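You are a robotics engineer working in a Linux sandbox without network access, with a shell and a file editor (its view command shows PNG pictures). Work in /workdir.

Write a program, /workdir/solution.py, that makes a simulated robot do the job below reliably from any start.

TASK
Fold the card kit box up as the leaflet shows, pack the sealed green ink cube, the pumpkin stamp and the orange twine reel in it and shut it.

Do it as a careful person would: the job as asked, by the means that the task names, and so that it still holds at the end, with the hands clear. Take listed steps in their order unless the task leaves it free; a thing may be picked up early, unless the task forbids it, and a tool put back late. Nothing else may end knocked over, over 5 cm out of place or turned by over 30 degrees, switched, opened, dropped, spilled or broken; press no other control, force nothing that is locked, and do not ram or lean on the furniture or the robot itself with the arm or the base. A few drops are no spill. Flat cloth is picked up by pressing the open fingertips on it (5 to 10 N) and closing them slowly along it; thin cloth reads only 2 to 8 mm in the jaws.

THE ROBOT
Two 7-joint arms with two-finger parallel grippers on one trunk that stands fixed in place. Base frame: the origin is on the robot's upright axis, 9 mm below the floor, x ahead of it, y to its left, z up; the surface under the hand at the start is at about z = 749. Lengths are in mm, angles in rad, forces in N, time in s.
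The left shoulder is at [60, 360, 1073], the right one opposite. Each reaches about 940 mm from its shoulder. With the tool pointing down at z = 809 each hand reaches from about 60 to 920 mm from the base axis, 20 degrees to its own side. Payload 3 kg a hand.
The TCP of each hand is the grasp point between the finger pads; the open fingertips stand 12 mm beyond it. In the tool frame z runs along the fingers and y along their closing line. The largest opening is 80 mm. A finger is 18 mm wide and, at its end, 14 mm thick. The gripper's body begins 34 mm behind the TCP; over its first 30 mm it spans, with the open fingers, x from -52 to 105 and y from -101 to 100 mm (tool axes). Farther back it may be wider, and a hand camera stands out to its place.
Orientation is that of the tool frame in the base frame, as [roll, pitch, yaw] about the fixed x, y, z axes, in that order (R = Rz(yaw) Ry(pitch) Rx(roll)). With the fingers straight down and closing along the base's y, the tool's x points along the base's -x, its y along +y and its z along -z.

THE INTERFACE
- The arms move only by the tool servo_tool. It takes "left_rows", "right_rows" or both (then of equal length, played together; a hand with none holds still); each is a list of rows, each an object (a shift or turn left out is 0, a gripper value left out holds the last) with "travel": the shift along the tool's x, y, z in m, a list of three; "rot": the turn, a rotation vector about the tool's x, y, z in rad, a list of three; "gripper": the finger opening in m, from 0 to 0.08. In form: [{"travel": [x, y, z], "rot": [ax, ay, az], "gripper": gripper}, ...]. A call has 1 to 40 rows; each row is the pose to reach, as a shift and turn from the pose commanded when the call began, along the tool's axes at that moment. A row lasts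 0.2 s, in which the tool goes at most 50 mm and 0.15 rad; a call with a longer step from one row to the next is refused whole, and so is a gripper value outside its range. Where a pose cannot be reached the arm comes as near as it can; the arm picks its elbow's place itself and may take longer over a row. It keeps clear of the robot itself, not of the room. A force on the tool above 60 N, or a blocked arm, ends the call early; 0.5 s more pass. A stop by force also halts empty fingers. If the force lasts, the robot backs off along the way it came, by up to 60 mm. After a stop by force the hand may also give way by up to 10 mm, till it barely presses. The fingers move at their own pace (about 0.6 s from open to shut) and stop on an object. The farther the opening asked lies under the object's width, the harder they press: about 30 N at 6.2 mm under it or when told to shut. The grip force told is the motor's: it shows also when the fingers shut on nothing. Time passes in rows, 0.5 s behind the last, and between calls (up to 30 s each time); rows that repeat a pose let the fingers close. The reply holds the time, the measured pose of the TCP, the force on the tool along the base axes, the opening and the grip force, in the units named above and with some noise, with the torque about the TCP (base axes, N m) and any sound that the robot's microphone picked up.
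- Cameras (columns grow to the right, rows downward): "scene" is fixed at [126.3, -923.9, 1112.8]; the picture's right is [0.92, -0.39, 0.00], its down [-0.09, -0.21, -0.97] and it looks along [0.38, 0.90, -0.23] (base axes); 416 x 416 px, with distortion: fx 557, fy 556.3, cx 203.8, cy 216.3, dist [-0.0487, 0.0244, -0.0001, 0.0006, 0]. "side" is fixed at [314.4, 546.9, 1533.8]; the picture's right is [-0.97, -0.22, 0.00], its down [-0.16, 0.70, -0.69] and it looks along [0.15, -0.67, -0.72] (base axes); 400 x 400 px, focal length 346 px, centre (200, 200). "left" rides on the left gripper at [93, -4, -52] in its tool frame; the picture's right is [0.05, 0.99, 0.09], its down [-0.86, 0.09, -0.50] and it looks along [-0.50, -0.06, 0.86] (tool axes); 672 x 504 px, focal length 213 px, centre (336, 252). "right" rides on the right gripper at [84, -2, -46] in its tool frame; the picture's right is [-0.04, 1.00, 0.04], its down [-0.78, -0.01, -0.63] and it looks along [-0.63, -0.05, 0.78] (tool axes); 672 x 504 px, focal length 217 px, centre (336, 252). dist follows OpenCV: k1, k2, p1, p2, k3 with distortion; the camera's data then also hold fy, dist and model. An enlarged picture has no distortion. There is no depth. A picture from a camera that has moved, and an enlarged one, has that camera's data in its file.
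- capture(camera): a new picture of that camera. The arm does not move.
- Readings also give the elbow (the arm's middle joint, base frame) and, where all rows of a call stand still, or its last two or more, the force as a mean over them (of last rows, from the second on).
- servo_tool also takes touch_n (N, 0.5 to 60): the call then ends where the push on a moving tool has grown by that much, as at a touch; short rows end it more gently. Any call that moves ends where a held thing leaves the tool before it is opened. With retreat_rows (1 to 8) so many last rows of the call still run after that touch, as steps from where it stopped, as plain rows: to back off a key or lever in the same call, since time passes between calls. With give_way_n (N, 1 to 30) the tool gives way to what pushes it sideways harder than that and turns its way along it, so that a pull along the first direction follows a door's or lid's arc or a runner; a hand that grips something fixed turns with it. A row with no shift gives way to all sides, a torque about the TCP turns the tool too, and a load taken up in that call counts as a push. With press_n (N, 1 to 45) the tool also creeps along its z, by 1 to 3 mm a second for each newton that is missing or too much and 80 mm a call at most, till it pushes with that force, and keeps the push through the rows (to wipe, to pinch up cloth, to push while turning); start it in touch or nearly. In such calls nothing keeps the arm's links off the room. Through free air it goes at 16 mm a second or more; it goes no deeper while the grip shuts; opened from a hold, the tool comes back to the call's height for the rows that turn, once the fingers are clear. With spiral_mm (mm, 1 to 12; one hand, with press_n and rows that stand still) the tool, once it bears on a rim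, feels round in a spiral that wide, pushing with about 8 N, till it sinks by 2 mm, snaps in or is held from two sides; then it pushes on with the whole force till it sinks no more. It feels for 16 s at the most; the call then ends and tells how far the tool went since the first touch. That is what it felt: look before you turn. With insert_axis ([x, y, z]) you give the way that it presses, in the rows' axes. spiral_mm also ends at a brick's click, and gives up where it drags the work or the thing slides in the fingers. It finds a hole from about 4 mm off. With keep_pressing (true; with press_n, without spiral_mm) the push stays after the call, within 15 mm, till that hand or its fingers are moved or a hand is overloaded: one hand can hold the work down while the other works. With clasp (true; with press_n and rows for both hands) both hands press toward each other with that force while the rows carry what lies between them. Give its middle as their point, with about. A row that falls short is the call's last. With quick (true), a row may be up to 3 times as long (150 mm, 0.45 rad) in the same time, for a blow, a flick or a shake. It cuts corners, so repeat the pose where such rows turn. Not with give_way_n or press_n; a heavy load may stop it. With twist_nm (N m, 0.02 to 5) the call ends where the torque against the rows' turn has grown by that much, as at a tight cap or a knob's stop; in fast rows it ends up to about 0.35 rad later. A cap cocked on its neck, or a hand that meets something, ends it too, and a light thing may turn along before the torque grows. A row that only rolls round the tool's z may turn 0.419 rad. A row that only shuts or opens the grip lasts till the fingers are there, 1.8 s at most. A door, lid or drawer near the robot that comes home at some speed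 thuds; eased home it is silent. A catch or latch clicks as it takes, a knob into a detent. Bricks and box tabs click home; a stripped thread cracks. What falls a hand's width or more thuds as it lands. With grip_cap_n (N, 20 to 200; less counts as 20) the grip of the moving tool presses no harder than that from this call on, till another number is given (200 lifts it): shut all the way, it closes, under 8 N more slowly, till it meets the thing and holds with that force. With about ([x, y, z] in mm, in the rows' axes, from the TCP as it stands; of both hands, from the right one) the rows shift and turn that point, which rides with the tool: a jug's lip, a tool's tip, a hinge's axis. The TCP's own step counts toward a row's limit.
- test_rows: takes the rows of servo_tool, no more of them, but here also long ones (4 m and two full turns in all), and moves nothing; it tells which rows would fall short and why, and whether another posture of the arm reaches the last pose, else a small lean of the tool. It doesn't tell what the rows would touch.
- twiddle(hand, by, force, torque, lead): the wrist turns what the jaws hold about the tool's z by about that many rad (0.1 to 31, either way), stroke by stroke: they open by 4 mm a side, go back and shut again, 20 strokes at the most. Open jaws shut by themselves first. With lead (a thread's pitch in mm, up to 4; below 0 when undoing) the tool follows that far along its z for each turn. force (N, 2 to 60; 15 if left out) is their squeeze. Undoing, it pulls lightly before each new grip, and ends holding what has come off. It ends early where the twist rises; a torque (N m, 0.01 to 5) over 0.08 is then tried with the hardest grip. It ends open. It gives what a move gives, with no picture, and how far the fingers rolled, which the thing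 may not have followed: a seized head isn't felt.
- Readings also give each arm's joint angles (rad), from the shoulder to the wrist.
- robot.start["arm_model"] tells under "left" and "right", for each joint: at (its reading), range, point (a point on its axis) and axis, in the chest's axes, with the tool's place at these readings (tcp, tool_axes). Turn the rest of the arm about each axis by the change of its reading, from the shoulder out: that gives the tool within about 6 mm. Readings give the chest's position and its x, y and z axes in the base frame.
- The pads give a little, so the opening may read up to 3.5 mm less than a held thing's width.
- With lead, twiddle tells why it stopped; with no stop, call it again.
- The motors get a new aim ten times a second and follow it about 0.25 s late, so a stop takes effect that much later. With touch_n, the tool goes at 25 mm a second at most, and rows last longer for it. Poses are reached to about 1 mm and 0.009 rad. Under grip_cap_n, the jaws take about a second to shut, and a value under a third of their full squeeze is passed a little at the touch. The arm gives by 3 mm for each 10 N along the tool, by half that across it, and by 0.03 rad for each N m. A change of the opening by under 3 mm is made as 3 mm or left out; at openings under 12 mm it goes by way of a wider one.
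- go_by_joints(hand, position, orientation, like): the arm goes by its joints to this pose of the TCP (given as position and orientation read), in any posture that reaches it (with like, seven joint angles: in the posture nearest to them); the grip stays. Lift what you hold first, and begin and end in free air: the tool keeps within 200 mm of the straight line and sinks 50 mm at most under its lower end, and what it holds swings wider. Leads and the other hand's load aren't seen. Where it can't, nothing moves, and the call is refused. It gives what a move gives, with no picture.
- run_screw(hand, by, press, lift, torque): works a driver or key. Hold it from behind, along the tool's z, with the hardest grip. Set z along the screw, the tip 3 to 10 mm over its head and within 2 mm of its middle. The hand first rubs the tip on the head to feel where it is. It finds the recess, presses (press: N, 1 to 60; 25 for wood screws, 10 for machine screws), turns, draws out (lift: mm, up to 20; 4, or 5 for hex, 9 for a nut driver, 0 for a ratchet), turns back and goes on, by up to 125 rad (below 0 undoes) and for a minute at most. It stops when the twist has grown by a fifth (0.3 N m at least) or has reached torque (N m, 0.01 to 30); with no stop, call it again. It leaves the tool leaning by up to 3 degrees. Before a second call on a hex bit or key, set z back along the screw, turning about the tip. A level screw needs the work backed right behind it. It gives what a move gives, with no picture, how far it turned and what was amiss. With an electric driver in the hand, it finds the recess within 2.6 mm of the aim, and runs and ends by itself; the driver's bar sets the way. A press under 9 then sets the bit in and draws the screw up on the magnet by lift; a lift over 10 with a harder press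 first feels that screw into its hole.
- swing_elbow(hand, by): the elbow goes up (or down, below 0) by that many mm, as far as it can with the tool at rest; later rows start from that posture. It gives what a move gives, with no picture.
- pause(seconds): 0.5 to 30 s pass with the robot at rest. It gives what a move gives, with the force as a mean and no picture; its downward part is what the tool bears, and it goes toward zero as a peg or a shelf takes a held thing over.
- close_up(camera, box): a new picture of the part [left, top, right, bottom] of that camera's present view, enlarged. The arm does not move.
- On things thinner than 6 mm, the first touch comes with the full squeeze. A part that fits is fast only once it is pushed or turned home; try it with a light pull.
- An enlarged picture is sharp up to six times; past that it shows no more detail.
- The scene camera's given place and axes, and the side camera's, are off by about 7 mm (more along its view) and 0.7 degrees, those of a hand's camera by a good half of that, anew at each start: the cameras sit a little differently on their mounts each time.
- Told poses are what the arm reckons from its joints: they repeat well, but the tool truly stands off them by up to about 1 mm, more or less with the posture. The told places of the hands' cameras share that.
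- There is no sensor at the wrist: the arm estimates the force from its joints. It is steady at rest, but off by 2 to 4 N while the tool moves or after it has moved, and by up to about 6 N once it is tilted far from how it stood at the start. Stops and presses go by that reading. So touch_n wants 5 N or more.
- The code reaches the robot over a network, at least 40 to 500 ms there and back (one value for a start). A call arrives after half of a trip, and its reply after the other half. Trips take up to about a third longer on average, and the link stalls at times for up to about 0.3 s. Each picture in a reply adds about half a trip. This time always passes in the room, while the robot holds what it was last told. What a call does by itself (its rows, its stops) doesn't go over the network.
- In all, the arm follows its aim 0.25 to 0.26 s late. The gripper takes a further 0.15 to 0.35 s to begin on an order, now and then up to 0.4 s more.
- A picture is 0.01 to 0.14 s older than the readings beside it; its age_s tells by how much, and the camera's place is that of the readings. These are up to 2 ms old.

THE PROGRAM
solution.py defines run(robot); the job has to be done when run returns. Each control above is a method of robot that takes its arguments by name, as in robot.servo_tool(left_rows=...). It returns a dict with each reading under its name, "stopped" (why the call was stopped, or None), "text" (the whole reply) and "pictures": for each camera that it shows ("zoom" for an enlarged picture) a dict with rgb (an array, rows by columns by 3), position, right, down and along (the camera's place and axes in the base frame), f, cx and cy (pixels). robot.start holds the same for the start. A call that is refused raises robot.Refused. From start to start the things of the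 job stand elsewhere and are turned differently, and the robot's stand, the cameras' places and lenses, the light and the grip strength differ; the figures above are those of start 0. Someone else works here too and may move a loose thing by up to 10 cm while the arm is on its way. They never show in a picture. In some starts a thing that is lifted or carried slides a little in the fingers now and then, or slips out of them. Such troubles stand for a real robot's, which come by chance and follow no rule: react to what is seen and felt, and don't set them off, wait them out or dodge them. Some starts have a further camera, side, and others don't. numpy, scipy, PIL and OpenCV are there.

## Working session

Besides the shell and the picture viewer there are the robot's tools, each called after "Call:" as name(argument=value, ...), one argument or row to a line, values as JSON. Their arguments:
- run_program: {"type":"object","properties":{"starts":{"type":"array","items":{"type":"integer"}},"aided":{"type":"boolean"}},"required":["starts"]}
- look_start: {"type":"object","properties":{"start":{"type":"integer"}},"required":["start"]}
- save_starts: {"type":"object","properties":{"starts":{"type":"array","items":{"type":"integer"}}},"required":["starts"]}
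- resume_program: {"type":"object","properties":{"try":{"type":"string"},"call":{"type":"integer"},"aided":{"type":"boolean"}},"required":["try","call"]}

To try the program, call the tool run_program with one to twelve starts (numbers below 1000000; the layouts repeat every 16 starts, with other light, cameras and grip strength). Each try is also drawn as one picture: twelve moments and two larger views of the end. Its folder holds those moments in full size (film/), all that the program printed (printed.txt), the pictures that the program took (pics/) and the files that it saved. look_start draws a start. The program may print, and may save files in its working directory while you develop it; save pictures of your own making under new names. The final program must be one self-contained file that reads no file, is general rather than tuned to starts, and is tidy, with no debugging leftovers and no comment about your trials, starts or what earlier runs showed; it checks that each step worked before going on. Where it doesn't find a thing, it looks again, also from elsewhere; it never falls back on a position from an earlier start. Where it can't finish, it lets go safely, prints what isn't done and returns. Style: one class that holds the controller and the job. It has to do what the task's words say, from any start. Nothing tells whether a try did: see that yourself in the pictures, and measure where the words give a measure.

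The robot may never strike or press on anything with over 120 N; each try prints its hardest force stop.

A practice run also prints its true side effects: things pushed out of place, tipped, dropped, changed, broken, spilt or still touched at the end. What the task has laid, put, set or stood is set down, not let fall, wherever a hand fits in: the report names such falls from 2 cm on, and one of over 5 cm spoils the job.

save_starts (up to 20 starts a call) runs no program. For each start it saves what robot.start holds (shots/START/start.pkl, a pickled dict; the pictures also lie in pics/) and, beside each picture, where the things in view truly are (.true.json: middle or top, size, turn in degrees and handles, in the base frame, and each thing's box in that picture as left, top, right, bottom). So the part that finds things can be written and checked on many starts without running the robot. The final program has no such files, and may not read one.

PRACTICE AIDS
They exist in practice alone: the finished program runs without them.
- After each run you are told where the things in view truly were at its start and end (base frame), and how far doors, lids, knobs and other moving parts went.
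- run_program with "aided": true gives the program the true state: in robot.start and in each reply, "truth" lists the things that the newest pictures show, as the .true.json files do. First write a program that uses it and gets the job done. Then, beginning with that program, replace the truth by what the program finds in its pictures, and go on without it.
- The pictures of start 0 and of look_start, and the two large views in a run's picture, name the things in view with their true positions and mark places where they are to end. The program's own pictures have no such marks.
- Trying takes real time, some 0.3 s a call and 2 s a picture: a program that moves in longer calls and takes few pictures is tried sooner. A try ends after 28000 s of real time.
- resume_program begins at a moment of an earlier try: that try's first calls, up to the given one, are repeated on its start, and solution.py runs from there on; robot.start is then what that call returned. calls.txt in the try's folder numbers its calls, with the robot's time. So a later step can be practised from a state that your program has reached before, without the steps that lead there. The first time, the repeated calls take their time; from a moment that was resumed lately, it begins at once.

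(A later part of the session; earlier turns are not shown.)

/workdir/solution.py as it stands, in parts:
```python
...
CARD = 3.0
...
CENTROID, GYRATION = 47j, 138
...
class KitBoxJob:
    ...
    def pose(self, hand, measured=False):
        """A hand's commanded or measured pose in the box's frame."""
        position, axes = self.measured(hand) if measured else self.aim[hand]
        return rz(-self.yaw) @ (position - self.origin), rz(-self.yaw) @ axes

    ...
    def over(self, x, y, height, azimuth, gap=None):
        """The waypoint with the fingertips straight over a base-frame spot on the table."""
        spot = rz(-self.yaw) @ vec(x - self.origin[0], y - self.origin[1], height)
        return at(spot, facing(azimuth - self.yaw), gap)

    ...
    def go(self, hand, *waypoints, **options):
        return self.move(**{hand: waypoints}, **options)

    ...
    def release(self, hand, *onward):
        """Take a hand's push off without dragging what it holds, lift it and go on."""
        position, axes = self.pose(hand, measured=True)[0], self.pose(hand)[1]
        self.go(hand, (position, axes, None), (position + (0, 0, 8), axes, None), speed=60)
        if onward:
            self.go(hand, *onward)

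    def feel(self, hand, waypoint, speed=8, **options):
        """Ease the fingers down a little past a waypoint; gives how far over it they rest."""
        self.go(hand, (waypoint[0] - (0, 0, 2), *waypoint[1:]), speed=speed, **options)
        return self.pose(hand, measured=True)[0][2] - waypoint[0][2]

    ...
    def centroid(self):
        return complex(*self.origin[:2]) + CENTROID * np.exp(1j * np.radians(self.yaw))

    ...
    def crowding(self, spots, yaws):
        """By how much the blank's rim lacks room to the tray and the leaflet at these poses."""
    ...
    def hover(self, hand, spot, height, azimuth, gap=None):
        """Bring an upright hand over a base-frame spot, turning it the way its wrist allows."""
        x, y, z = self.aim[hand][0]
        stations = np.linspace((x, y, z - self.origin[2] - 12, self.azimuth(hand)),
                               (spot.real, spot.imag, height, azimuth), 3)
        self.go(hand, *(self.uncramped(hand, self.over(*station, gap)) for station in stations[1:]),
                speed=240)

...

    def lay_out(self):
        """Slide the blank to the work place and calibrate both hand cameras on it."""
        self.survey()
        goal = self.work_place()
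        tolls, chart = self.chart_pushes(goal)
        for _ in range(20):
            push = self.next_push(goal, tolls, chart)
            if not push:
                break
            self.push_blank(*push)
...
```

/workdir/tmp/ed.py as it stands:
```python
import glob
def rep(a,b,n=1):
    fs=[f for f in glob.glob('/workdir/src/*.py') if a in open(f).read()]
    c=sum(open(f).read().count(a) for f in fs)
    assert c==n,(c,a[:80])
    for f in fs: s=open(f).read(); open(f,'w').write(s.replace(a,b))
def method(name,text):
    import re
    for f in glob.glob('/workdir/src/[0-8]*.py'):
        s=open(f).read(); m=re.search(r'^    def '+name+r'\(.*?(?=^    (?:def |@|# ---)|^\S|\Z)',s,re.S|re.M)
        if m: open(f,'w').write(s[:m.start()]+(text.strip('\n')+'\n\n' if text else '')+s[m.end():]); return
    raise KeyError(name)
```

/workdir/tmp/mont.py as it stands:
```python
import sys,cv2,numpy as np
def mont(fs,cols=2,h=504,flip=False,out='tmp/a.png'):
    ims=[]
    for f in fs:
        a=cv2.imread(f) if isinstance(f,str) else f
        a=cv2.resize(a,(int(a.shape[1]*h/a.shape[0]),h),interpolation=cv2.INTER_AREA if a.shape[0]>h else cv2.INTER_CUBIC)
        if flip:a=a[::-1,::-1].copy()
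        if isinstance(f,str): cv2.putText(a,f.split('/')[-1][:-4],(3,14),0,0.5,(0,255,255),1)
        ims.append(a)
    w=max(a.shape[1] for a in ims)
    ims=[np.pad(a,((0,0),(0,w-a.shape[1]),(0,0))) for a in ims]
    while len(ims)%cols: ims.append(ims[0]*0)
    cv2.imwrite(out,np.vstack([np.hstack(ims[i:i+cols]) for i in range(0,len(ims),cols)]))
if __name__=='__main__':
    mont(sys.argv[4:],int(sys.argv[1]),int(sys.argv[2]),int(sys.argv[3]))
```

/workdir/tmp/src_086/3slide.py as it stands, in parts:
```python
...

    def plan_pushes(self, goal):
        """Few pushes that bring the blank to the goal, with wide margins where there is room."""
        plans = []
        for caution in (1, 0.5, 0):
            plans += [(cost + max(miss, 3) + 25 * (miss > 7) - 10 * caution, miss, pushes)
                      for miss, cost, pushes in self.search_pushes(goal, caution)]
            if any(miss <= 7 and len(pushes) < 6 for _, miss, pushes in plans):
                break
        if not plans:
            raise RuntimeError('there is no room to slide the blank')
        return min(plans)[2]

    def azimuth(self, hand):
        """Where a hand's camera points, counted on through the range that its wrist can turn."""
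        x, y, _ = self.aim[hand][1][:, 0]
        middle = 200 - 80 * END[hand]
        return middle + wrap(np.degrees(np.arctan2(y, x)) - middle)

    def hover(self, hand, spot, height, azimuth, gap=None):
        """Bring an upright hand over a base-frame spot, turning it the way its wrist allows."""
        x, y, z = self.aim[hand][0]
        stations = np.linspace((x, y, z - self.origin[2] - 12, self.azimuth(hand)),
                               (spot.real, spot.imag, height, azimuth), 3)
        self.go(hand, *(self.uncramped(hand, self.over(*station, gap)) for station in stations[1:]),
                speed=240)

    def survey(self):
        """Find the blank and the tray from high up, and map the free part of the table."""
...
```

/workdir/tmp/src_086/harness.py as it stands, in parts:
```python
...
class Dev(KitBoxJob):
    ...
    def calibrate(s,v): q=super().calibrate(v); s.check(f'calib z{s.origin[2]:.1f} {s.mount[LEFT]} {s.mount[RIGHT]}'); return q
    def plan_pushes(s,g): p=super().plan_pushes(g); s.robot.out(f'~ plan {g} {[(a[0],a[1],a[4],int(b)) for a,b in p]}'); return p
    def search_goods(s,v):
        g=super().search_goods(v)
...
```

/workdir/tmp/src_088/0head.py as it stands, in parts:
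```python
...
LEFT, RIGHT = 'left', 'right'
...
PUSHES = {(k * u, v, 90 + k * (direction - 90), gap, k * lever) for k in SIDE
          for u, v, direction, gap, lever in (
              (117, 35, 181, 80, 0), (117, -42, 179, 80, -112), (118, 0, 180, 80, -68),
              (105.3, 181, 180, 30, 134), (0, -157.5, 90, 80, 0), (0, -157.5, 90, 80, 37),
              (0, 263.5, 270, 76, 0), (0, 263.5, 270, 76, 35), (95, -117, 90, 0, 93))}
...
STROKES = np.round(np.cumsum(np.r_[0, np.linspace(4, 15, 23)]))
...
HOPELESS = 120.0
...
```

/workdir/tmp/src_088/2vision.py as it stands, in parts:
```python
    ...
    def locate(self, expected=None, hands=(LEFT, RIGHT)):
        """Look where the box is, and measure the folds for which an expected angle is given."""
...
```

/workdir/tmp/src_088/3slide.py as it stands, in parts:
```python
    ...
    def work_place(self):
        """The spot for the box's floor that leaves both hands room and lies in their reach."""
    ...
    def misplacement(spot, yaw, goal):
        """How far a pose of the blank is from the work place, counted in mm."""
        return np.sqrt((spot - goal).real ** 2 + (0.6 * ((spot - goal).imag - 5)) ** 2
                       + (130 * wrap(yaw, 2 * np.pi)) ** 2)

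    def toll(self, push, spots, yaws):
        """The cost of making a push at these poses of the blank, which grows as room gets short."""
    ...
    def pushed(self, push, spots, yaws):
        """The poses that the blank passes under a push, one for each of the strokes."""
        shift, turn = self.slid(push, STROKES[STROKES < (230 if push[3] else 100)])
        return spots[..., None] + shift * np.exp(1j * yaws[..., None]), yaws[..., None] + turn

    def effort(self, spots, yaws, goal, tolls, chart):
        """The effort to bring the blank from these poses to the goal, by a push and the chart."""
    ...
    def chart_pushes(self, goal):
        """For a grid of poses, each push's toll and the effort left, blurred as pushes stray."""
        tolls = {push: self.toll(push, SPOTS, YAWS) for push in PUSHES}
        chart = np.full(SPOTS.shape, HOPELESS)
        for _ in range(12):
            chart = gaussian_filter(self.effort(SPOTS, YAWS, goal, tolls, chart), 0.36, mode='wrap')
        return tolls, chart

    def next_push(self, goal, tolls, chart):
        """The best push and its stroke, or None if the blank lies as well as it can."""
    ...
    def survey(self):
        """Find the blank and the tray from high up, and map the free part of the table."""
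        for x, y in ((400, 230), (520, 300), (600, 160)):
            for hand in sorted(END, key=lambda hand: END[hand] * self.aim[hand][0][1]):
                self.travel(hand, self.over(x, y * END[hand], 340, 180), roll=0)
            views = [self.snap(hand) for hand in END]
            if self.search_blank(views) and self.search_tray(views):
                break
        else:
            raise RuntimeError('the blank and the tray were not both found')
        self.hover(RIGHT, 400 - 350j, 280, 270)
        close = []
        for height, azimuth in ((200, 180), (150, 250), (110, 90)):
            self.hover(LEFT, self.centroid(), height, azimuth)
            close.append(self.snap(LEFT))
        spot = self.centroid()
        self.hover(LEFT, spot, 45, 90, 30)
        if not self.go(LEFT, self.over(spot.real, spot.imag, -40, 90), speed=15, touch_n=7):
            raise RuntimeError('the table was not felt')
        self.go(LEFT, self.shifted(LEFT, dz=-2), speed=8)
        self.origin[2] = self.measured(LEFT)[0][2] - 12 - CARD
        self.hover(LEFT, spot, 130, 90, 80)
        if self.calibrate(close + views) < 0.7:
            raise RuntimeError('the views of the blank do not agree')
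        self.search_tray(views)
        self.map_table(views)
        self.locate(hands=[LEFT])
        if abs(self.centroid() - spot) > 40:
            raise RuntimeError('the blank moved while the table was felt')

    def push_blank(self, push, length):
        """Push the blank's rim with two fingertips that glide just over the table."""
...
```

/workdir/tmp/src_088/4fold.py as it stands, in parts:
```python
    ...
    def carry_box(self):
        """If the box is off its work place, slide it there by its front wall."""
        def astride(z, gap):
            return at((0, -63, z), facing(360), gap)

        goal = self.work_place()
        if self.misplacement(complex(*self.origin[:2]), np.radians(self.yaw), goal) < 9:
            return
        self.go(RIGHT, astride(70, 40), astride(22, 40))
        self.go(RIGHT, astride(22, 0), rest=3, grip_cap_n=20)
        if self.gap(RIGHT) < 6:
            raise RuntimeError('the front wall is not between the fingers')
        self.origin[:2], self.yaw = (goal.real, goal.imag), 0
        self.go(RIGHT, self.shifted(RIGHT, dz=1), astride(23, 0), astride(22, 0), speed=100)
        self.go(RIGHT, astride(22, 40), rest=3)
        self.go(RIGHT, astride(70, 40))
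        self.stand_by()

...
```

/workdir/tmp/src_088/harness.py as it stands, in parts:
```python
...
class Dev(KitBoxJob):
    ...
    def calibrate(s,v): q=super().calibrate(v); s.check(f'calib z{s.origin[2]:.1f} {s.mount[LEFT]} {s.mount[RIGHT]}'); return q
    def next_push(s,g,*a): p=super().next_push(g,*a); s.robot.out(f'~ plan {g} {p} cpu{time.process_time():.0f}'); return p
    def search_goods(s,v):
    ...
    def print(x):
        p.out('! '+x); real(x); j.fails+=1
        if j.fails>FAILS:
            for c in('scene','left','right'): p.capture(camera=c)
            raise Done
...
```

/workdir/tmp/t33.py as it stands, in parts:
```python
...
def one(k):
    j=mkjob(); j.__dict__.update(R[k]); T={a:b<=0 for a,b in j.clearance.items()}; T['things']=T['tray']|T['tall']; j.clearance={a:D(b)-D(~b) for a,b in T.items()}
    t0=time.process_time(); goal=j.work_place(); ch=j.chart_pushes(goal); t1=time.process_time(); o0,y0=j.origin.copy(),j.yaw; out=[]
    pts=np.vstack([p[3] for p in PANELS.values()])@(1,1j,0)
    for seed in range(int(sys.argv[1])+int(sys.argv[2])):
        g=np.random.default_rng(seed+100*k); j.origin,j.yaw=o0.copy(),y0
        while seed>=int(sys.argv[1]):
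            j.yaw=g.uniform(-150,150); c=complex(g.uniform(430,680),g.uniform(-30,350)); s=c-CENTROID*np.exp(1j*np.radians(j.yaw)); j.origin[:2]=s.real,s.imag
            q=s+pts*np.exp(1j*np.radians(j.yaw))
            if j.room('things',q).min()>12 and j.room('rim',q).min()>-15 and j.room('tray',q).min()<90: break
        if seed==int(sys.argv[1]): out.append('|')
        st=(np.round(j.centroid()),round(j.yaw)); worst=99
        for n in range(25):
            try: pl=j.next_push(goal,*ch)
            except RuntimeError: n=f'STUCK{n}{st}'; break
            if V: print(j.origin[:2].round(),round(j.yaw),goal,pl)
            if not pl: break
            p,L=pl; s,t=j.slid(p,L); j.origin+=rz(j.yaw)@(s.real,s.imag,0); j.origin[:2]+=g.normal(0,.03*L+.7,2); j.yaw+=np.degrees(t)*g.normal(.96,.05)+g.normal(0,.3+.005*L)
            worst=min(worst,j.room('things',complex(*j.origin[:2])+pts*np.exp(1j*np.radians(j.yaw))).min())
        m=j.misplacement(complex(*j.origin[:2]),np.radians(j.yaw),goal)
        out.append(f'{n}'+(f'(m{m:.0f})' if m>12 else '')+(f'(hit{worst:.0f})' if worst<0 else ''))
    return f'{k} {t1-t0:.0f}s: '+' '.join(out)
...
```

```bash
cd /workdir/tmp; cat > e.py <<'E'
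from ed import *
method('next_push','''
    def plan_pushes(self, goal):
        """Yield push and stroke, each for the blank's newest pose, till it lies as well as it can.

        Coming back to a pose that the blank has left costs extra, so it never goes to and fro.
        """
        tolls, chart = self.chart_pushes(goal)
        passed = []
        while len(passed) < 20:
            here = np.array(complex(*self.origin[:2])), np.array(np.radians(self.yaw))
            least, best = min((self.misplacement(*here, goal) / 6) ** 3, HOPELESS), None
            for push in PUSHES:
                spots, yaws = self.pushed(push, *here)
                efforts = self.effort(spots, yaws, goal, tolls, chart)
                efforts += 3 + np.maximum.accumulate(self.toll(push, spots, yaws))
                for spot, yaw in passed:
                    efforts += 4 * (self.misplacement(spots, yaws - yaw, spot) < 12)
                if efforts[1:].min() < least:
                    least, best = efforts[1:].min(), (push, STROKES[1 + efforts[1:].argmin()])
            if least == HOPELESS:
                raise RuntimeError('there is no room to slide the blank')
            if not best:
                return
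            passed.append(here)
            yield best
        raise RuntimeError('the blank did not come to its work place')
''')
rep("""        goal = self.work_place()
        tolls, chart = self.chart_pushes(goal)
        for _ in range(20):
            push = self.next_push(goal, tolls, chart)
            if not push:
                break
            self.push_blank(*push)
""","""        for push, stroke in self.plan_pushes(self.work_place()):
            self.push_blank(push, stroke)
""")
rep("""            self.locate(hands=[LEFT])
        else:
            raise RuntimeError('the blank did not come to its work place')
""","""            self.locate(hands=[LEFT])
""")
rep("""    def next_push(s,g,*a): p=super().next_push(g,*a); s.robot.out(f'~ plan {g} {p} cpu{time.process_time():.0f}'); return p""","""    def plan_pushes(s,g):
        for p in super().plan_pushes(g): s.robot.out(f'~ plan {g} {p[0]} {p[1]}'); yield p""")
E
python3 e.py
python3 - <<'E'
s=open('t33.py').read()
s=s.replace("ch=j.chart_pushes(goal);","ch=j.chart_pushes(goal); j.chart_pushes=lambda g:ch; NZ=float(os.environ.get('NZ',1));").replace("worst=99","worst=99; G=j.plan_pushes(goal)").replace("j.next_push(goal,*ch)","next(G,None)").replace(".03*L+.7",".03*L+.7*NZ").replace(".3+.005*L",".3*NZ+.005*L")
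open('t33.py','w').write(s)
E
NZ=0.2 python3 t33.py 6 16
python3 -c "
from mont import mont
import cv2,glob
fs=sorted(glob.glob('../runs/088_start136/pics/*right.png'))[-12:]; print([f[-13:-10] for f in fs])
mont([cv2.imread(f)[100:460,96:576][::-1,::-1].copy() for f in fs],4,200,out='/workdir/tmp/a.png')"
```

```text
0 24s: 5 5 5 5 6 5 | 7 3 2 5 2 4 7 4 3 3 4 3 6 7 7 3
1 14s: 3 3 3 3 3 3 | 7 8 8 10 5 8 7 6 8 4 5 6 6 6 5 5
2 27s: 4 4 5 5 5 5 | 3 6 4 8 4 5 5 4 7 1 7 6 4 14 4 2
3 24s: 5 5 4 5 4 5 | 6 2 6 6 5 4 2 8 3 STUCK0(np.complex128(571+54j), -86)(m202) 3 3 3 4 5 4
4 30s: 8 6 7 5 5 6 | 6 5 6 5 2 3 3 5 1 4 3 3 4 5 6 6
5 23s: 5 4 5 4 5 5 | 7 5 7 4 7 2 5 3 6 7 7 8 5 4 4 5
6 27s: 8 6 6 7 6 5 | 6 3 3 3 3 8 8 7 6 8 4 2 4 5 5 3
7 28s: 2 2 3 2 3 2 | 8 3 4 4 2 2 8 6 2 6 3 5 5 2 2 4
8 17s: 10 9 10 9 9 10 | 7 5 5 3 5 3 3 12 2 3 9 5 3 3 5 8
9 24s: 8 11 8 9 11 9 | 2 2 5 6 2 6 7 4 2 3 5 3 1 6 2 2
10 28s: 3 3 3 3 3 3 | 2 3 11 7 7 6 8 2 4 5 6 2 6 4 2 3
11 18s: 6 6 6 6(m12) 9 5 | 8 6 5 5 5 3 9 9 5 9 7 5 6 3 8 6
12 30s: 4 4 4 4 4 4 | 3 4 5 4 2 7 2 4 6 1 7 2 1 4 2 6
13 33s: 4 5 5 5 4 4 | 6 6 3 8 5 3 6 3 4 2 3 4 3 3 3 8
14 25s: 5 6 7 5 6 5 | 6 3 5 7 2 STUCK7(np.complex128(614+66j), -148)(m370) 5 4 5 4 9 3 6 5 10 3
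15 24s: 6 6 6 9 11 6 | 2 4 6 7 5 12 4 5 6 6 2 4 9 6 6 3
16 9s: 15 16 15 14 13 14 | 18 4 4 STUCK20(np.complex128(490+183j), 39)(m107) 9 12 7 8(hit-4) 7 STUCK20(np.complex128(437+166j), 120)(m40) 1(m14) 14(m13) 3 7 11 STUCK20(np.complex128(461+163j), 63)(m35)
17 31s: 8 6 6 7 9 8 | STUCK20(np.complex128(639+106j), -149)(m257) 4 4 10 4 2 3 2 3 3 5 4 3 4 4 4
['486', '498', '510', '516', '523', '536', '544', '556', '566', '578', '592', '608']
```

View /workdir/tmp/a.png

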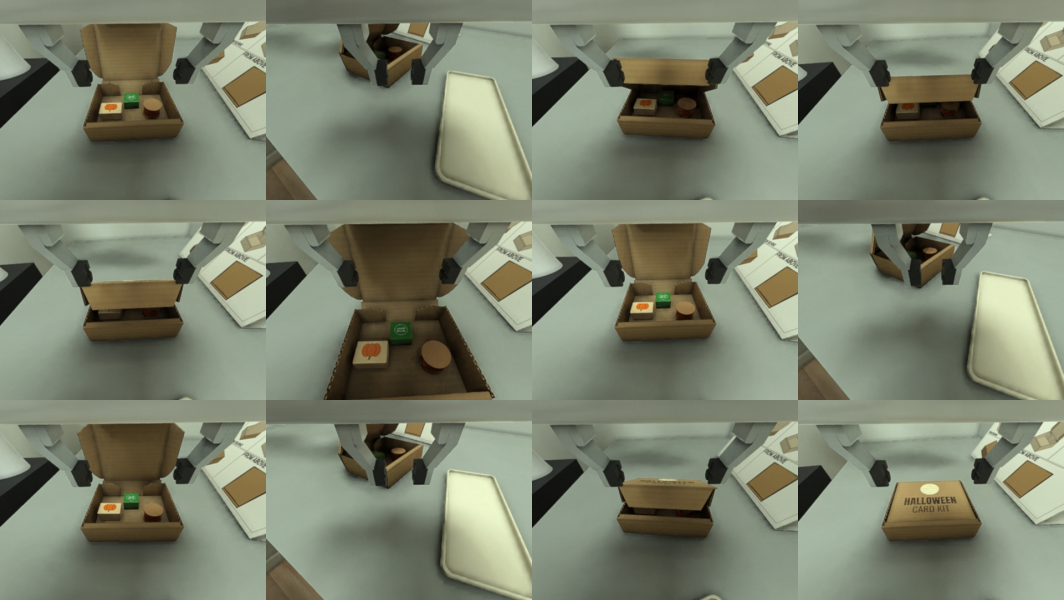

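```bash
cd /workdir/tmp; cat > e.py <<'E'
from ed import *
rep("""            if least == HOPELESS:
                raise RuntimeError('there is no room to slide the blank')
""","""            if least > 0.7 * HOPELESS:
                self.drag_blank(goal)
                raise RuntimeError('the blank lay cornered and had to be drawn out')
""")
rep("""    def lay_out(self):
""",'''    def drag_blank(self, goal):
        """Draw a blank that no push can free toward the goal, with the fingertips on its face."""
        begin, shifts = self.centroid(), 90 * np.exp(1j * np.radians(np.arange(0, 360, 10)))
        lack = self.crowding(complex(*self.origin[:2]) + shifts, np.radians(self.yaw))
        end = begin + shifts[np.argmin(10 * lack.clip(0) + abs(begin + shifts - goal - CENTROID))]
        self.hover(LEFT, begin, 50, 180, 80)
        self.go(LEFT, self.over(begin.real, begin.imag, 8, 180), speed=100)
        self.feel(LEFT, self.over(begin.real, begin.imag, CARD, 180), speed=3, touch_n=14)
        self.go(LEFT, self.over(end.real, end.imag, self.pose(LEFT)[0][2] - 12, 180), speed=15,
                press_n=9)
        self.release(LEFT)

    def lay_out(self):
''')
E
python3 e.py; cd ..; ./mk last=0 fails=9; awk 'length>100{print FILENAME": "FNR}' src/[0-8]*.py
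cat >> solution.py <<'E'
_pp=Dev.plan_pushes
def _forced(s,g):
    s.drags=getattr(s,'drags',0)+1
    if s.drags<3: s.drag_blank(g+(150j,-200)[s.drags-1]); raise RuntimeError('forced drag')
    raise Done
Dev.plan_pushes=_forced
E
```

```text
dry 525,130: 809 s, 436 calls; lay_out:855 noik 0 left; roll_inner_wall:1025 hands 3 ; release:335 hands 1 ; fold_lid_rims:1171 hands 3 ; raise_lid:1198 elbow -591 ; lower_lid:1455 arms -6 j6-j7
```

Call:
run_program(
  starts=[137,109],
)

```text
start 137: the program ran to its end; ended at 119 s after 64 calls; force stops 0; side effects: none; picture: runs/089_start137/film.png
truly, at the start (base frame, mm): card kit box middle [621.0, 130.0, 736.0], turned -90.0 degrees; sealed green ink cube middle [604.0, -118.0, 748.0], turned -161.0 degrees; card kit box inside top [623.0, 130.0, 737.0], turned -90.0 degrees; pumpkin stamp middle [670.0, -144.0, 750.0], turned 156.0 degrees; orange twine reel middle [737.0, -171.0, 751.0], turned -106.0 degrees; card kit box left front ear middle [533.0, 228.0, 736.0], turned to -0.0 degrees (shut 90.0, open 0.0); card kit box front wall middle [534.0, 131.0, 736.0], turned to -0.0 degrees (shut 90.0, open 0.0); card kit box wall top middle [510.0, 131.0, 736.0], turned to -0.0 degrees (shut 90.0, open 0.0); card kit box inner wall middle [486.0, 131.0, 736.0], turned to 0.0 degrees (shut 90.0, open 0.0); card kit box left side middle [621.0, 228.0, 736.0], turned to 0.0 degrees (shut 90.0, open 0.0); card kit box right front ear middle [532.0, 34.0, 736.0], turned to -0.0 degrees (shut 90.0, open 0.0); card kit box left back ear middle [708.0, 227.0, 736.0], turned to 0.0 degrees (shut 90.0, open 0.0); card kit box right side middle [620.0, 33.0, 736.0], turned to 0.0 degrees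 (shut 90.0, open 0.0); card kit box back wall middle [708.0, 130.0, 736.0], turned to -0.0 degrees (shut 90.0, open 0.0); kit goods tray middle [661.0, -153.0, 740.0], turned 73.0 degrees; card kit box right back ear middle [707.0, 33.0, 736.0], turned to 0.0 degrees (shut 90.0, open 0.0)
truly, at the end (base frame, mm): card kit box middle [506.0, 187.0, 736.0], turned -90.0 degrees; sealed green ink cube middle [604.0, -118.0, 748.0], turned -161.0 degrees; card kit box inside top [508.0, 187.0, 737.0], turned -90.0 degrees; pumpkin stamp middle [670.0, -144.0, 750.0], turned 156.0 degrees; orange twine reel middle [737.0, -171.0, 751.0], turned -106.0 degrees; card kit box back wall middle [593.0, 186.0, 736.0], turned to -0.0 degrees (shut 90.0, open 0.0); card kit box left back ear middle [593.0, 283.0, 736.0], turned to 0.1 degrees (shut 90.0, open 0.0); card kit box right back ear middle [592.0, 89.0, 736.0], turned to 0.0 degrees (shut 90.0, open 0.0); card kit box left side middle [506.0, 284.0, 736.0], turned to 0.0 degrees (shut 90.0, open 0.0); card kit box right side middle [505.0, 90.0, 736.0], turned to 0.0 degrees (shut 90.0, open 0.0); card kit box lid middle [675.0, 186.0, 736.0], turned to 0.0 degrees (shut 90.0, open 0.0); card kit box front wall middle [419.0, 187.0, 736.0], turned to 0.0 degrees (shut 90.0, open 0.0); card kit box left lid wing middle [678.0, 273.0, 736.0], turned to 0.0 degrees (shut 90.0, open 0.0); card kit box right lid wing middle [677.0, 99.0, 736.0], turned to 0.0 degrees (shut 90.0, open 0.0); card kit box wall top middle [395.0, 187.0, 736.0], turned to -0.0 degrees (shut 90.0, open 0.0); card kit box left front ear middle [417.0, 284.0, 736.0], turned to 0.0 degrees (shut 90.0, open 0.0)
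truly, parts that move: card kit box left front ear turns from 90 (shut) to 0 (open) degrees: -0 at the start, -0 to -0 on the way, 0 at the end; card kit box front wall turns from 90 (shut) to 0 (open) degrees: -0 at the start, -0 to -0 on the way, 0 at the end; card kit box wall top turns from 90 (shut) to 0 (open) degrees: -0 at the start, -0 to -0 on the way, -0 at the end; card kit box inner wall turns from 90 (shut) to 0 (open) degrees: 0 at the start, 0 to 0 on the way, -0 at the end; card kit box left side turns from 90 (shut) to 0 (open) degrees: 0 at the start, 0 to 0 on the way, 0 at the end; card kit box right front ear turns from 90 (shut) to 0 (open) degrees: -0 at the start, -0 to -0 on the way, 0 at the end; card kit box left back ear turns from 90 (shut) to 0 (open) degrees: 0 at the start, 0 to 0.1 on the way, 0.1 at the end; card kit box right side turns from 90 (shut) to 0 (open) degrees: 0 at the start, 0 to 0 on the way, 0 at the end
lay_out: forced drag
lay_out: forced drag

start 109: the program ran to its end; ended at 130 s after 64 calls; force stops 0; side effects: none; picture: runs/089_start109/film.png
truly, at the start (base frame, mm): card kit box middle [575.0, 30.0, 737.0], turned -63.0 degrees; sealed green ink cube middle [702.0, -214.0, 750.0], turned -37.0 degrees; card kit box inside top [577.0, 31.0, 739.0], turned -63.0 degrees; pumpkin stamp middle [661.0, -258.0, 752.0], turned -4.0 degrees; orange twine reel middle [586.0, -296.0, 752.0], turned -136.0 degrees; card kit box left front ear middle [452.0, 76.0, 737.0], turned to -0.0 degrees (shut 90.0, open 0.0); card kit box left side middle [531.0, 117.0, 737.0], turned to 0.0 degrees (shut 90.0, open 0.0); card kit box front wall middle [498.0, -10.0, 737.0], turned to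 -0.0 degrees (shut 90.0, open 0.0); card kit box wall top middle [476.0, -21.0, 737.0], turned to -0.0 degrees (shut 90.0, open 0.0); card kit box inner wall middle [456.0, -31.0, 737.0], turned to 0.0 degrees (shut 90.0, open 0.0); card kit box left back ear middle [608.0, 156.0, 737.0], turned to 0.0 degrees (shut 90.0, open 0.0); card kit box right front ear middle [541.0, -96.0, 737.0], turned to -0.0 degrees (shut 90.0, open 0.0); card kit box back wall middle [653.0, 71.0, 737.0], turned to -0.0 degrees (shut 90.0, open 0.0); card kit box right side middle [620.0, -56.0, 737.0], turned to 0.0 degrees (shut 90.0, open 0.0); kit goods tray middle [658.0, -267.0, 741.0], turned -54.0 degrees; card kit box right back ear middle [697.0, -16.0, 737.0], turned to 0.0 degrees (shut 90.0, open 0.0)
truly, at the end (base frame, mm): card kit box middle [475.0, 99.0, 737.0], turned -63.0 degrees; sealed green ink cube middle [702.0, -214.0, 750.0], turned -37.0 degrees; card kit box inside top [477.0, 99.0, 739.0], turned -63.0 degrees; pumpkin stamp middle [661.0, -258.0, 752.0], turned -4.0 degrees; orange twine reel middle [586.0, -296.0, 752.0], turned -136.0 degrees; card kit box back wall middle [553.0, 138.0, 737.0], turned to -0.0 degrees (shut 90.0, open 0.0); card kit box left back ear middle [509.0, 224.0, 737.0], turned to 0.0 degrees (shut 90.0, open 0.0); card kit box left side middle [431.0, 185.0, 737.0], turned to 0.0 degrees (shut 90.0, open 0.0); card kit box right back ear middle [597.0, 52.0, 737.0], turned to 0.0 degrees (shut 90.0, open 0.0); card kit box right side middle [520.0, 12.0, 737.0], turned to 0.0 degrees (shut 90.0, open 0.0); card kit box lid middle [626.0, 175.0, 737.0], turned to 0.0 degrees (shut 90.0, open 0.0); card kit box front wall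 middle [398.0, 59.0, 737.0], turned to 0.0 degrees (shut 90.0, open 0.0); card kit box left lid wing middle [589.0, 254.0, 737.0], turned to 0.0 degrees (shut 90.0, open 0.0); card kit box right lid wing middle [668.0, 99.0, 737.0], turned to 0.0 degrees (shut 90.0, open 0.0); card kit box wall top middle [376.0, 48.0, 737.0], turned to -0.0 degrees (shut 90.0, open 0.0); card kit box left front ear middle [352.0, 145.0, 737.0], turned to 0.0 degrees (shut 90.0, open 0.0)
truly, parts that move: card kit box left front ear turns from 90 (shut) to 0 (open) degrees: -0 at the start, -0 to -0 on the way, 0 at the end; card kit box left side turns from 90 (shut) to 0 (open) degrees: 0 at the start, 0 to 0 on the way, 0 at the end; card kit box front wall turns from 90 (shut) to 0 (open) degrees: -0 at the start, -0 to -0 on the way, 0 at the end; card kit box wall top turns from 90 (shut) to 0 (open) degrees: -0 at the start, -0 to -0 on the way, -0 at the end; card kit box inner wall turns from 90 (shut) to 0 (open) degrees: 0 at the start, 0 to 0 on the way, -0 at the end; card kit box left back ear turns from 90 (shut) to 0 (open) degrees: 0 at the start, 0 to 0 on the way, 0 at the end; card kit box right front ear turns from 90 (shut) to 0 (open) degrees: -0 at the start, -0 to -0 on the way, 0 at the end; card kit box back wall turns from 90 (shut) to 0 (open) degrees: -0 at the start, -0 to -0 on the way, -0 at the end
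lay_out: forced drag
lay_out: forced drag
```

```bash
cd /workdir; W=130 tmp/l 089 '^[#!]|~ locate|drag_blank'; cp tmp/final_088.py solution.py
```

```text
== 089_start109
# 0 lay_out() call 0 t0 elbow0
~ locate q1.00 at[575.1 30.7 735.6] -62.6
18 drag_blank:847 l[-0.4 46.3 20.] F[0 1 0] g79.5 w-0.1 |
20 drag_blank:849 l[-86.6 58.5 15.1] F[4 0 10] g79.5 w-0.1 |
! lay_out: forced drag
~ locate q0.99 at[551.2 78.4 735.7] -62.7
42 drag_blank:847 l[-0.1 46.5 19.3] F[0 1 1] g79.9 w-0.1 |
44 drag_blank:849 l[-64.4 -13.2 14.8] F[4 3 9] g79.9 w-0.1 |
! lay_out: forced drag
~ locate q0.84 at[475.8 98.4 735.8] -62.7
# end t129 elbow399
== 089_start137
# 0 lay_out() call 0 t0 elbow0
~ locate q0.99 at[621.1 130.2 734.5] -90.1
18 drag_blank:847 l[-0.7 47.3 20.2] F[-1 -1 -1] g79.8 w-0.1 |
20 drag_blank:849 l[-76.3 4.1 15.] F[5 2 9] g79.4 w-0.1 |
! lay_out: forced drag
~ locate q0.99 at[582.9 187.5 734.6] -90.0
42 drag_blank:847 l[0.1 47. 19.4] F[-2 -1 0] g80.0 w-0.1 |
44 drag_blank:849 l[ 0.9 -39.7 14.9] F[-3 6 8] g80.0 w-0.1 |
! lay_out: forced drag
~ locate q0.78 at[506.1 186.4 734.6] -89.9
# end t118 elbow396
```

```bash
cd /workdir; ./mk final; wc -l solution.py; grep -n -i "truth\|open(\|pickle\|debug\|forced\|start [0-9]" solution.py; cp solution.py tmp/final_090.py; python3 - <<'E'
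import ast,re
s=open('solution.py').read(); t=ast.parse(s)
names=[n.name for n in ast.walk(t) if isinstance(n,ast.FunctionDef)]+re.findall(r'\b[A-Z]{4,}\b',s)
print('unused:',{n for n in names if len(re.findall(r'\b'+n+r'\b',s))<2}, 'classes:',[n.name for n in t.body if isinstance(n,ast.ClassDef)], max(map(len,s.split('\n'))))
E
```

```text
dry 525,130: 809 s, 436 calls; lay_out:855 noik 0 left; roll_inner_wall:1025 hands 3 ; release:335 hands 1 ; fold_lid_rims:1171 hands 3 ; raise_lid:1198 elbow -591 ; lower_lid:1455 arms -6 j6-j7
1584 solution.py
unused: {'__init__'} classes: ['KitBoxJob'] 100
```

Call:
run_program(
  starts=[140,141,142,143,144,145,148,149,151,152,153,155],
)

```text
start 140: the program ran to its end; ended at 738 s after 420 calls; force stops 0; side effects: none; picture: runs/090_start140/film.png
truly, at the start (base frame, mm): card kit box middle [564.0, 126.0, 745.0], turned -39.0 degrees; sealed green ink cube middle [609.0, -121.0, 758.0], turned 119.0 degrees; card kit box inside top [565.0, 127.0, 747.0], turned -39.0 degrees; pumpkin stamp middle [561.0, -209.0, 760.0], turned 137.0 degrees; orange twine reel middle [514.0, -264.0, 760.0], turned -36.0 degrees; card kit box right back ear middle [694.0, 133.0, 745.0], turned to 0.0 degrees (shut 90.0, open 0.0); card kit box back wall middle [619.0, 194.0, 745.0], turned to -0.0 degrees (shut 90.0, open 0.0); card kit box right lid wing middle [740.0, 206.0, 745.0], turned to 0.0 degrees (shut 90.0, open 0.0); card kit box lid middle [670.0, 258.0, 745.0], turned to -0.0 degrees (shut 90.0, open 0.0); card kit box right side middle [640.0, 65.0, 745.0], turned to 0.0 degrees (shut 90.0, open 0.0); card kit box left back ear middle [542.0, 254.0, 745.0], turned to 0.0 degrees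 (shut 90.0, open 0.0); kit goods tray middle [567.0, -196.0, 749.0], turned -24.0 degrees; card kit box lid flap middle [718.0, 319.0, 745.0], turned to 0.0 degrees (shut 90.0, open 0.0); card kit box left lid wing middle [603.0, 315.0, 745.0], turned to 0.0 degrees (shut 90.0, open 0.0); card kit box left side middle [488.0, 186.0, 745.0], turned to 0.0 degrees (shut 90.0, open 0.0); card kit box right front ear middle [585.0, -4.0, 745.0], turned to -0.0 degrees (shut 90.0, open 0.0)
truly, at the end (base frame, mm): card kit box middle [533.0, 147.0, 745.0], turned -8.0 degrees; sealed green ink cube middle [536.0, 174.0, 757.0], turned 82.0 degrees; card kit box inside top [533.0, 149.0, 747.0], turned -8.0 degrees; pumpkin stamp middle [493.0, 142.0, 759.0], turned 172.0 degrees; orange twine reel middle [570.0, 136.0, 759.0], turned -112.0 degrees; card kit box wall top middle [524.0, 84.0, 787.0], turned to 79.7 degrees (shut 90.0, open 0.0); card kit box lid flap middle [525.0, 92.0, 770.0], turned to 92.0 degrees (shut 90.0, open 0.0); card kit box inner wall middle [524.0, 88.0, 767.0], turned to 99.1 degrees (shut 90.0, open 0.0); card kit box front wall middle [523.0, 81.0, 766.0], turned to 89.4 degrees (shut 90.0, open 0.0); card kit box lid middle [533.0, 153.0, 786.0], turned to 90.7 degrees (shut 90.0, open 0.0); card kit box left front ear middle [473.0, 92.0, 766.0], turned to 89.5 degrees (shut 90.0, open 0.0); card kit box right front ear middle [575.0, 77.0, 766.0], turned to 89.5 degrees (shut 90.0, open 0.0); card kit box left lid wing middle [461.0, 160.0, 771.0], turned to 87.0 degrees (shut 90.0, open 0.0); card kit box right lid wing middle [605.0, 140.0, 771.0], turned to 87.0 degrees (shut 90.0, open 0.0); card kit box left side middle [457.0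, 158.0, 766.0], turned to 88.9 degrees (shut 90.0, open 0.0); card kit box right side middle [609.0, 137.0, 766.0], turned to 88.9 degrees (shut 90.0, open 0.0)
truly, parts that move: card kit box right back ear turns from 90 (shut) to 0 (open) degrees: 0 at the start, 0 to 163 on the way, 90.7 at the end; card kit box back wall turns from 90 (shut) to 0 (open) degrees: -0 at the start, -0.3 to 90.8 on the way, 89.4 at the end; card kit box right lid wing turns from 90 (shut) to 0 (open) degrees: 0 at the start, 0 to 91 on the way, 87 at the end; card kit box lid turns from 90 (shut) to 0 (open) degrees: -0 at the start, -0 to 90.7 on the way, 90.7 at the end; card kit box right side turns from 90 (shut) to 0 (open) degrees: 0 at the start, 0 to 111.5 on the way, 88.9 at the end; card kit box left back ear turns from 90 (shut) to 0 (open) degrees: 0 at the start, 0 to 161.5 on the way, 90.7 at the end; card kit box lid flap turns from 90 (shut) to 0 (open) degrees: 0 at the start, -4.9 to 170.7 on the way, 92 at the end; card kit box left lid wing turns from 90 (shut) to 0 (open) degrees: 0 at the start, -0.1 to 88 on the way, 87 at the end
pack: the twine reel was not set on the floor of the box
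The box is folded, packed and shut.

start 141: the program ran to its end; ended at 724 s after 416 calls; force stops 0; side effects: none; picture: runs/090_start141/film.png
truly, at the start (base frame, mm): card kit box middle [575.0, 31.0, 737.0], turned -63.0 degrees; sealed green ink cube middle [702.0, -214.0, 750.0], turned -37.0 degrees; card kit box inside top [577.0, 31.0, 739.0], turned -63.0 degrees; pumpkin stamp middle [661.0, -258.0, 752.0], turned -3.0 degrees; orange twine reel middle [586.0, -295.0, 752.0], turned -136.0 degrees; card kit box left front ear middle [452.0, 76.0, 737.0], turned to -0.0 degrees (shut 90.0, open 0.0); card kit box front wall middle [498.0, -9.0, 737.0], turned to -0.0 degrees (shut 90.0, open 0.0); card kit box left side middle [531.0, 117.0, 737.0], turned to 0.0 degrees (shut 90.0, open 0.0); card kit box wall top middle [476.0, -20.0, 737.0], turned to -0.0 degrees (shut 90.0, open 0.0); card kit box inner wall middle [456.0, -31.0, 737.0], turned to 0.0 degrees (shut 90.0, open 0.0); card kit box left back ear middle [608.0, 156.0, 737.0], turned to 0.0 degrees (shut 90.0, open 0.0); card kit box right front ear middle [541.0, -96.0, 737.0], turned to -0.0 degrees (shut 90.0, open 0.0); card kit box back wall middle [653.0, 71.0, 737.0], turned to -0.0 degrees (shut 90.0, open 0.0); card kit box right side middle [620.0, -56.0, 737.0], turned to 0.0 degrees (shut 90.0, open 0.0); card kit box right back ear middle [697.0, -16.0, 737.0], turned to 0.0 degrees (shut 90.0, open 0.0); card kit box left lid wing middle [688.0, 187.0, 737.0], turned to 0.0 degrees (shut 90.0, open 0.0)
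truly, at the end (base frame, mm): card kit box middle [524.0, 130.0, 737.0], turned -10.0 degrees; sealed green ink cube middle [527.0, 158.0, 749.0], turned -10.0 degrees; card kit box inside top [524.0, 132.0, 739.0], turned -10.0 degrees; pumpkin stamp middle [479.0, 129.0, 751.0], turned -10.0 degrees; orange twine reel middle [561.0, 113.0, 751.0], turned 154.0 degrees; card kit box wall top middle [513.0, 68.0, 779.0], turned to 80.8 degrees (shut 90.0, open 0.0); card kit box lid flap middle [514.0, 76.0, 762.0], turned to 91.5 degrees (shut 90.0, open 0.0); card kit box inner wall middle [513.0, 71.0, 759.0], turned to 98.0 degrees (shut 90.0, open 0.0); card kit box front wall middle [512.0, 64.0, 758.0], turned to 89.3 degrees (shut 90.0, open 0.0); card kit box lid middle [525.0, 136.0, 778.0], turned to 91.2 degrees (shut 90.0, open 0.0); card kit box left front ear middle [462.0, 76.0, 758.0], turned to 89.5 degrees (shut 90.0, open 0.0); card kit box right front ear middle [563.0, 59.0, 758.0], turned to 89.5 degrees (shut 90.0, open 0.0); card kit box left lid wing middle [452.0, 146.0, 763.0], turned to 87.0 degrees (shut 90.0, open 0.0); card kit box right lid wing middle [596.0, 121.0, 763.0], turned to 87.0 degrees (shut 90.0, open 0.0); card kit box left side middle [448.0, 143.0, 758.0], turned to 88.9 degrees (shut 90.0, open 0.0); card kit box right side middle [599.0, 117.0, 758.0], turned to 88.9 degrees (shut 90.0, open 0.0)
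truly, parts that move: card kit box left front ear turns from 90 (shut) to 0 (open) degrees: -0 at the start, -0 to 112.4 on the way, 89.5 at the end; card kit box front wall turns from 90 (shut) to 0 (open) degrees: -0 at the start, -0 to 90.8 on the way, 89.3 at the end; card kit box left side turns from 90 (shut) to 0 (open) degrees: 0 at the start, 0 to 113.5 on the way, 88.9 at the end; card kit box wall top turns from 90 (shut) to 0 (open) degrees: -0 at the start, -0 to 98.1 on the way, 80.8 at the end; card kit box inner wall turns from 90 (shut) to 0 (open) degrees: 0 at the start, -9.6 to 108.2 on the way, 98 at the end; card kit box left back ear turns from 90 (shut) to 0 (open) degrees: 0 at the start, 0 to 163.1 on the way, 91.4 at the end; card kit box right front ear turns from 90 (shut) to 0 (open) degrees: -0 at the start, -0 to 112.7 on the way, 89.5 at the end; card kit box back wall turns from 90 (shut) to 0 (open) degrees: -0 at the start, -0.3 to 90.7 on the way, 88.7 at the end
The box is folded, packed and shut.

start 142: the program ran to its end; ended at 839 s after 454 calls; force stops 0; side effects: none; picture: runs/090_start142/film.png
truly, at the start (base frame, mm): card kit box middle [498.0, 215.0, 743.0], turned -70.0 degrees; sealed green ink cube middle [488.0, -161.0, 756.0], turned -31.0 degrees; card kit box inside top [499.0, 216.0, 744.0], turned -70.0 degrees; pumpkin stamp middle [438.0, -97.0, 758.0], turned -159.0 degrees; orange twine reel middle [410.0, -28.0, 759.0], turned -68.0 degrees; card kit box left side middle [464.0, 306.0, 743.0], turned to 0.0 degrees (shut 90.0, open 0.0); card kit box left front ear middle [381.0, 275.0, 743.0], turned to -0.0 degrees (shut 90.0, open 0.0); kit goods tray middle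 [447.0, -108.0, 747.0], turned -146.0 degrees; card kit box left back ear middle [545.0, 336.0, 743.0], turned to 0.0 degrees (shut 90.0, open 0.0); card kit box front wall middle [416.0, 185.0, 743.0], turned to -0.0 degrees (shut 90.0, open 0.0); card kit box wall top middle [394.0, 176.0, 743.0], turned to -0.0 degrees (shut 90.0, open 0.0); card kit box inner wall middle [372.0, 168.0, 743.0], turned to 0.0 degrees (shut 90.0, open 0.0); card kit box back wall middle [580.0, 245.0, 743.0], turned to -0.0 degrees (shut 90.0, open 0.0); card kit box right side middle [532.0, 124.0, 743.0], turned to 0.0 degrees (shut 90.0, open 0.0); card kit box left lid wing middle [629.0, 356.0, 743.0], turned to 0.0 degrees (shut 90.0, open 0.0); card kit box right front ear middle [448.0, 93.0, 743.0], turned to -0.0 degrees (shut 90.0, open 0.0)
truly, at the end (base frame, mm): card kit box middle [529.0, 133.0, 743.0], turned -8.0 degrees; sealed green ink cube middle [532.0, 159.0, 755.0], turned -8.0 degrees; card kit box inside top [529.0, 135.0, 744.0], turned -8.0 degrees; pumpkin stamp middle [485.0, 130.0, 756.0], turned 171.0 degrees; orange twine reel middle [565.0, 121.0, 758.0], turned -134.0 degrees; card kit box wall top middle [520.0, 70.0, 784.0], turned to 81.5 degrees (shut 90.0, open 0.0); card kit box lid flap middle [521.0, 77.0, 768.0], turned to 92.8 degrees (shut 90.0, open 0.0); card kit box inner wall middle [520.0, 74.0, 765.0], turned to 97.4 degrees (shut 90.0, open 0.0); card kit box front wall middle [519.0, 67.0, 763.0], turned to 89.3 degrees (shut 90.0, open 0.0); card kit box lid middle [529.0, 137.0, 784.0], turned to 89.4 degrees (shut 90.0, open 0.0); card kit box left front ear middle [469.0, 77.0, 764.0], turned to 89.5 degrees (shut 90.0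, open 0.0); card kit box right front ear middle [570.0, 63.0, 764.0], turned to 89.5 degrees (shut 90.0, open 0.0); card kit box left lid wing middle [457.0, 145.0, 769.0], turned to 87.0 degrees (shut 90.0, open 0.0); card kit box right lid wing middle [601.0, 125.0, 769.0], turned to 87.1 degrees (shut 90.0, open 0.0); card kit box left side middle [452.0, 144.0, 763.0], turned to 88.9 degrees (shut 90.0, open 0.0); card kit box right side middle [605.0, 122.0, 763.0], turned to 88.9 degrees (shut 90.0, open 0.0)
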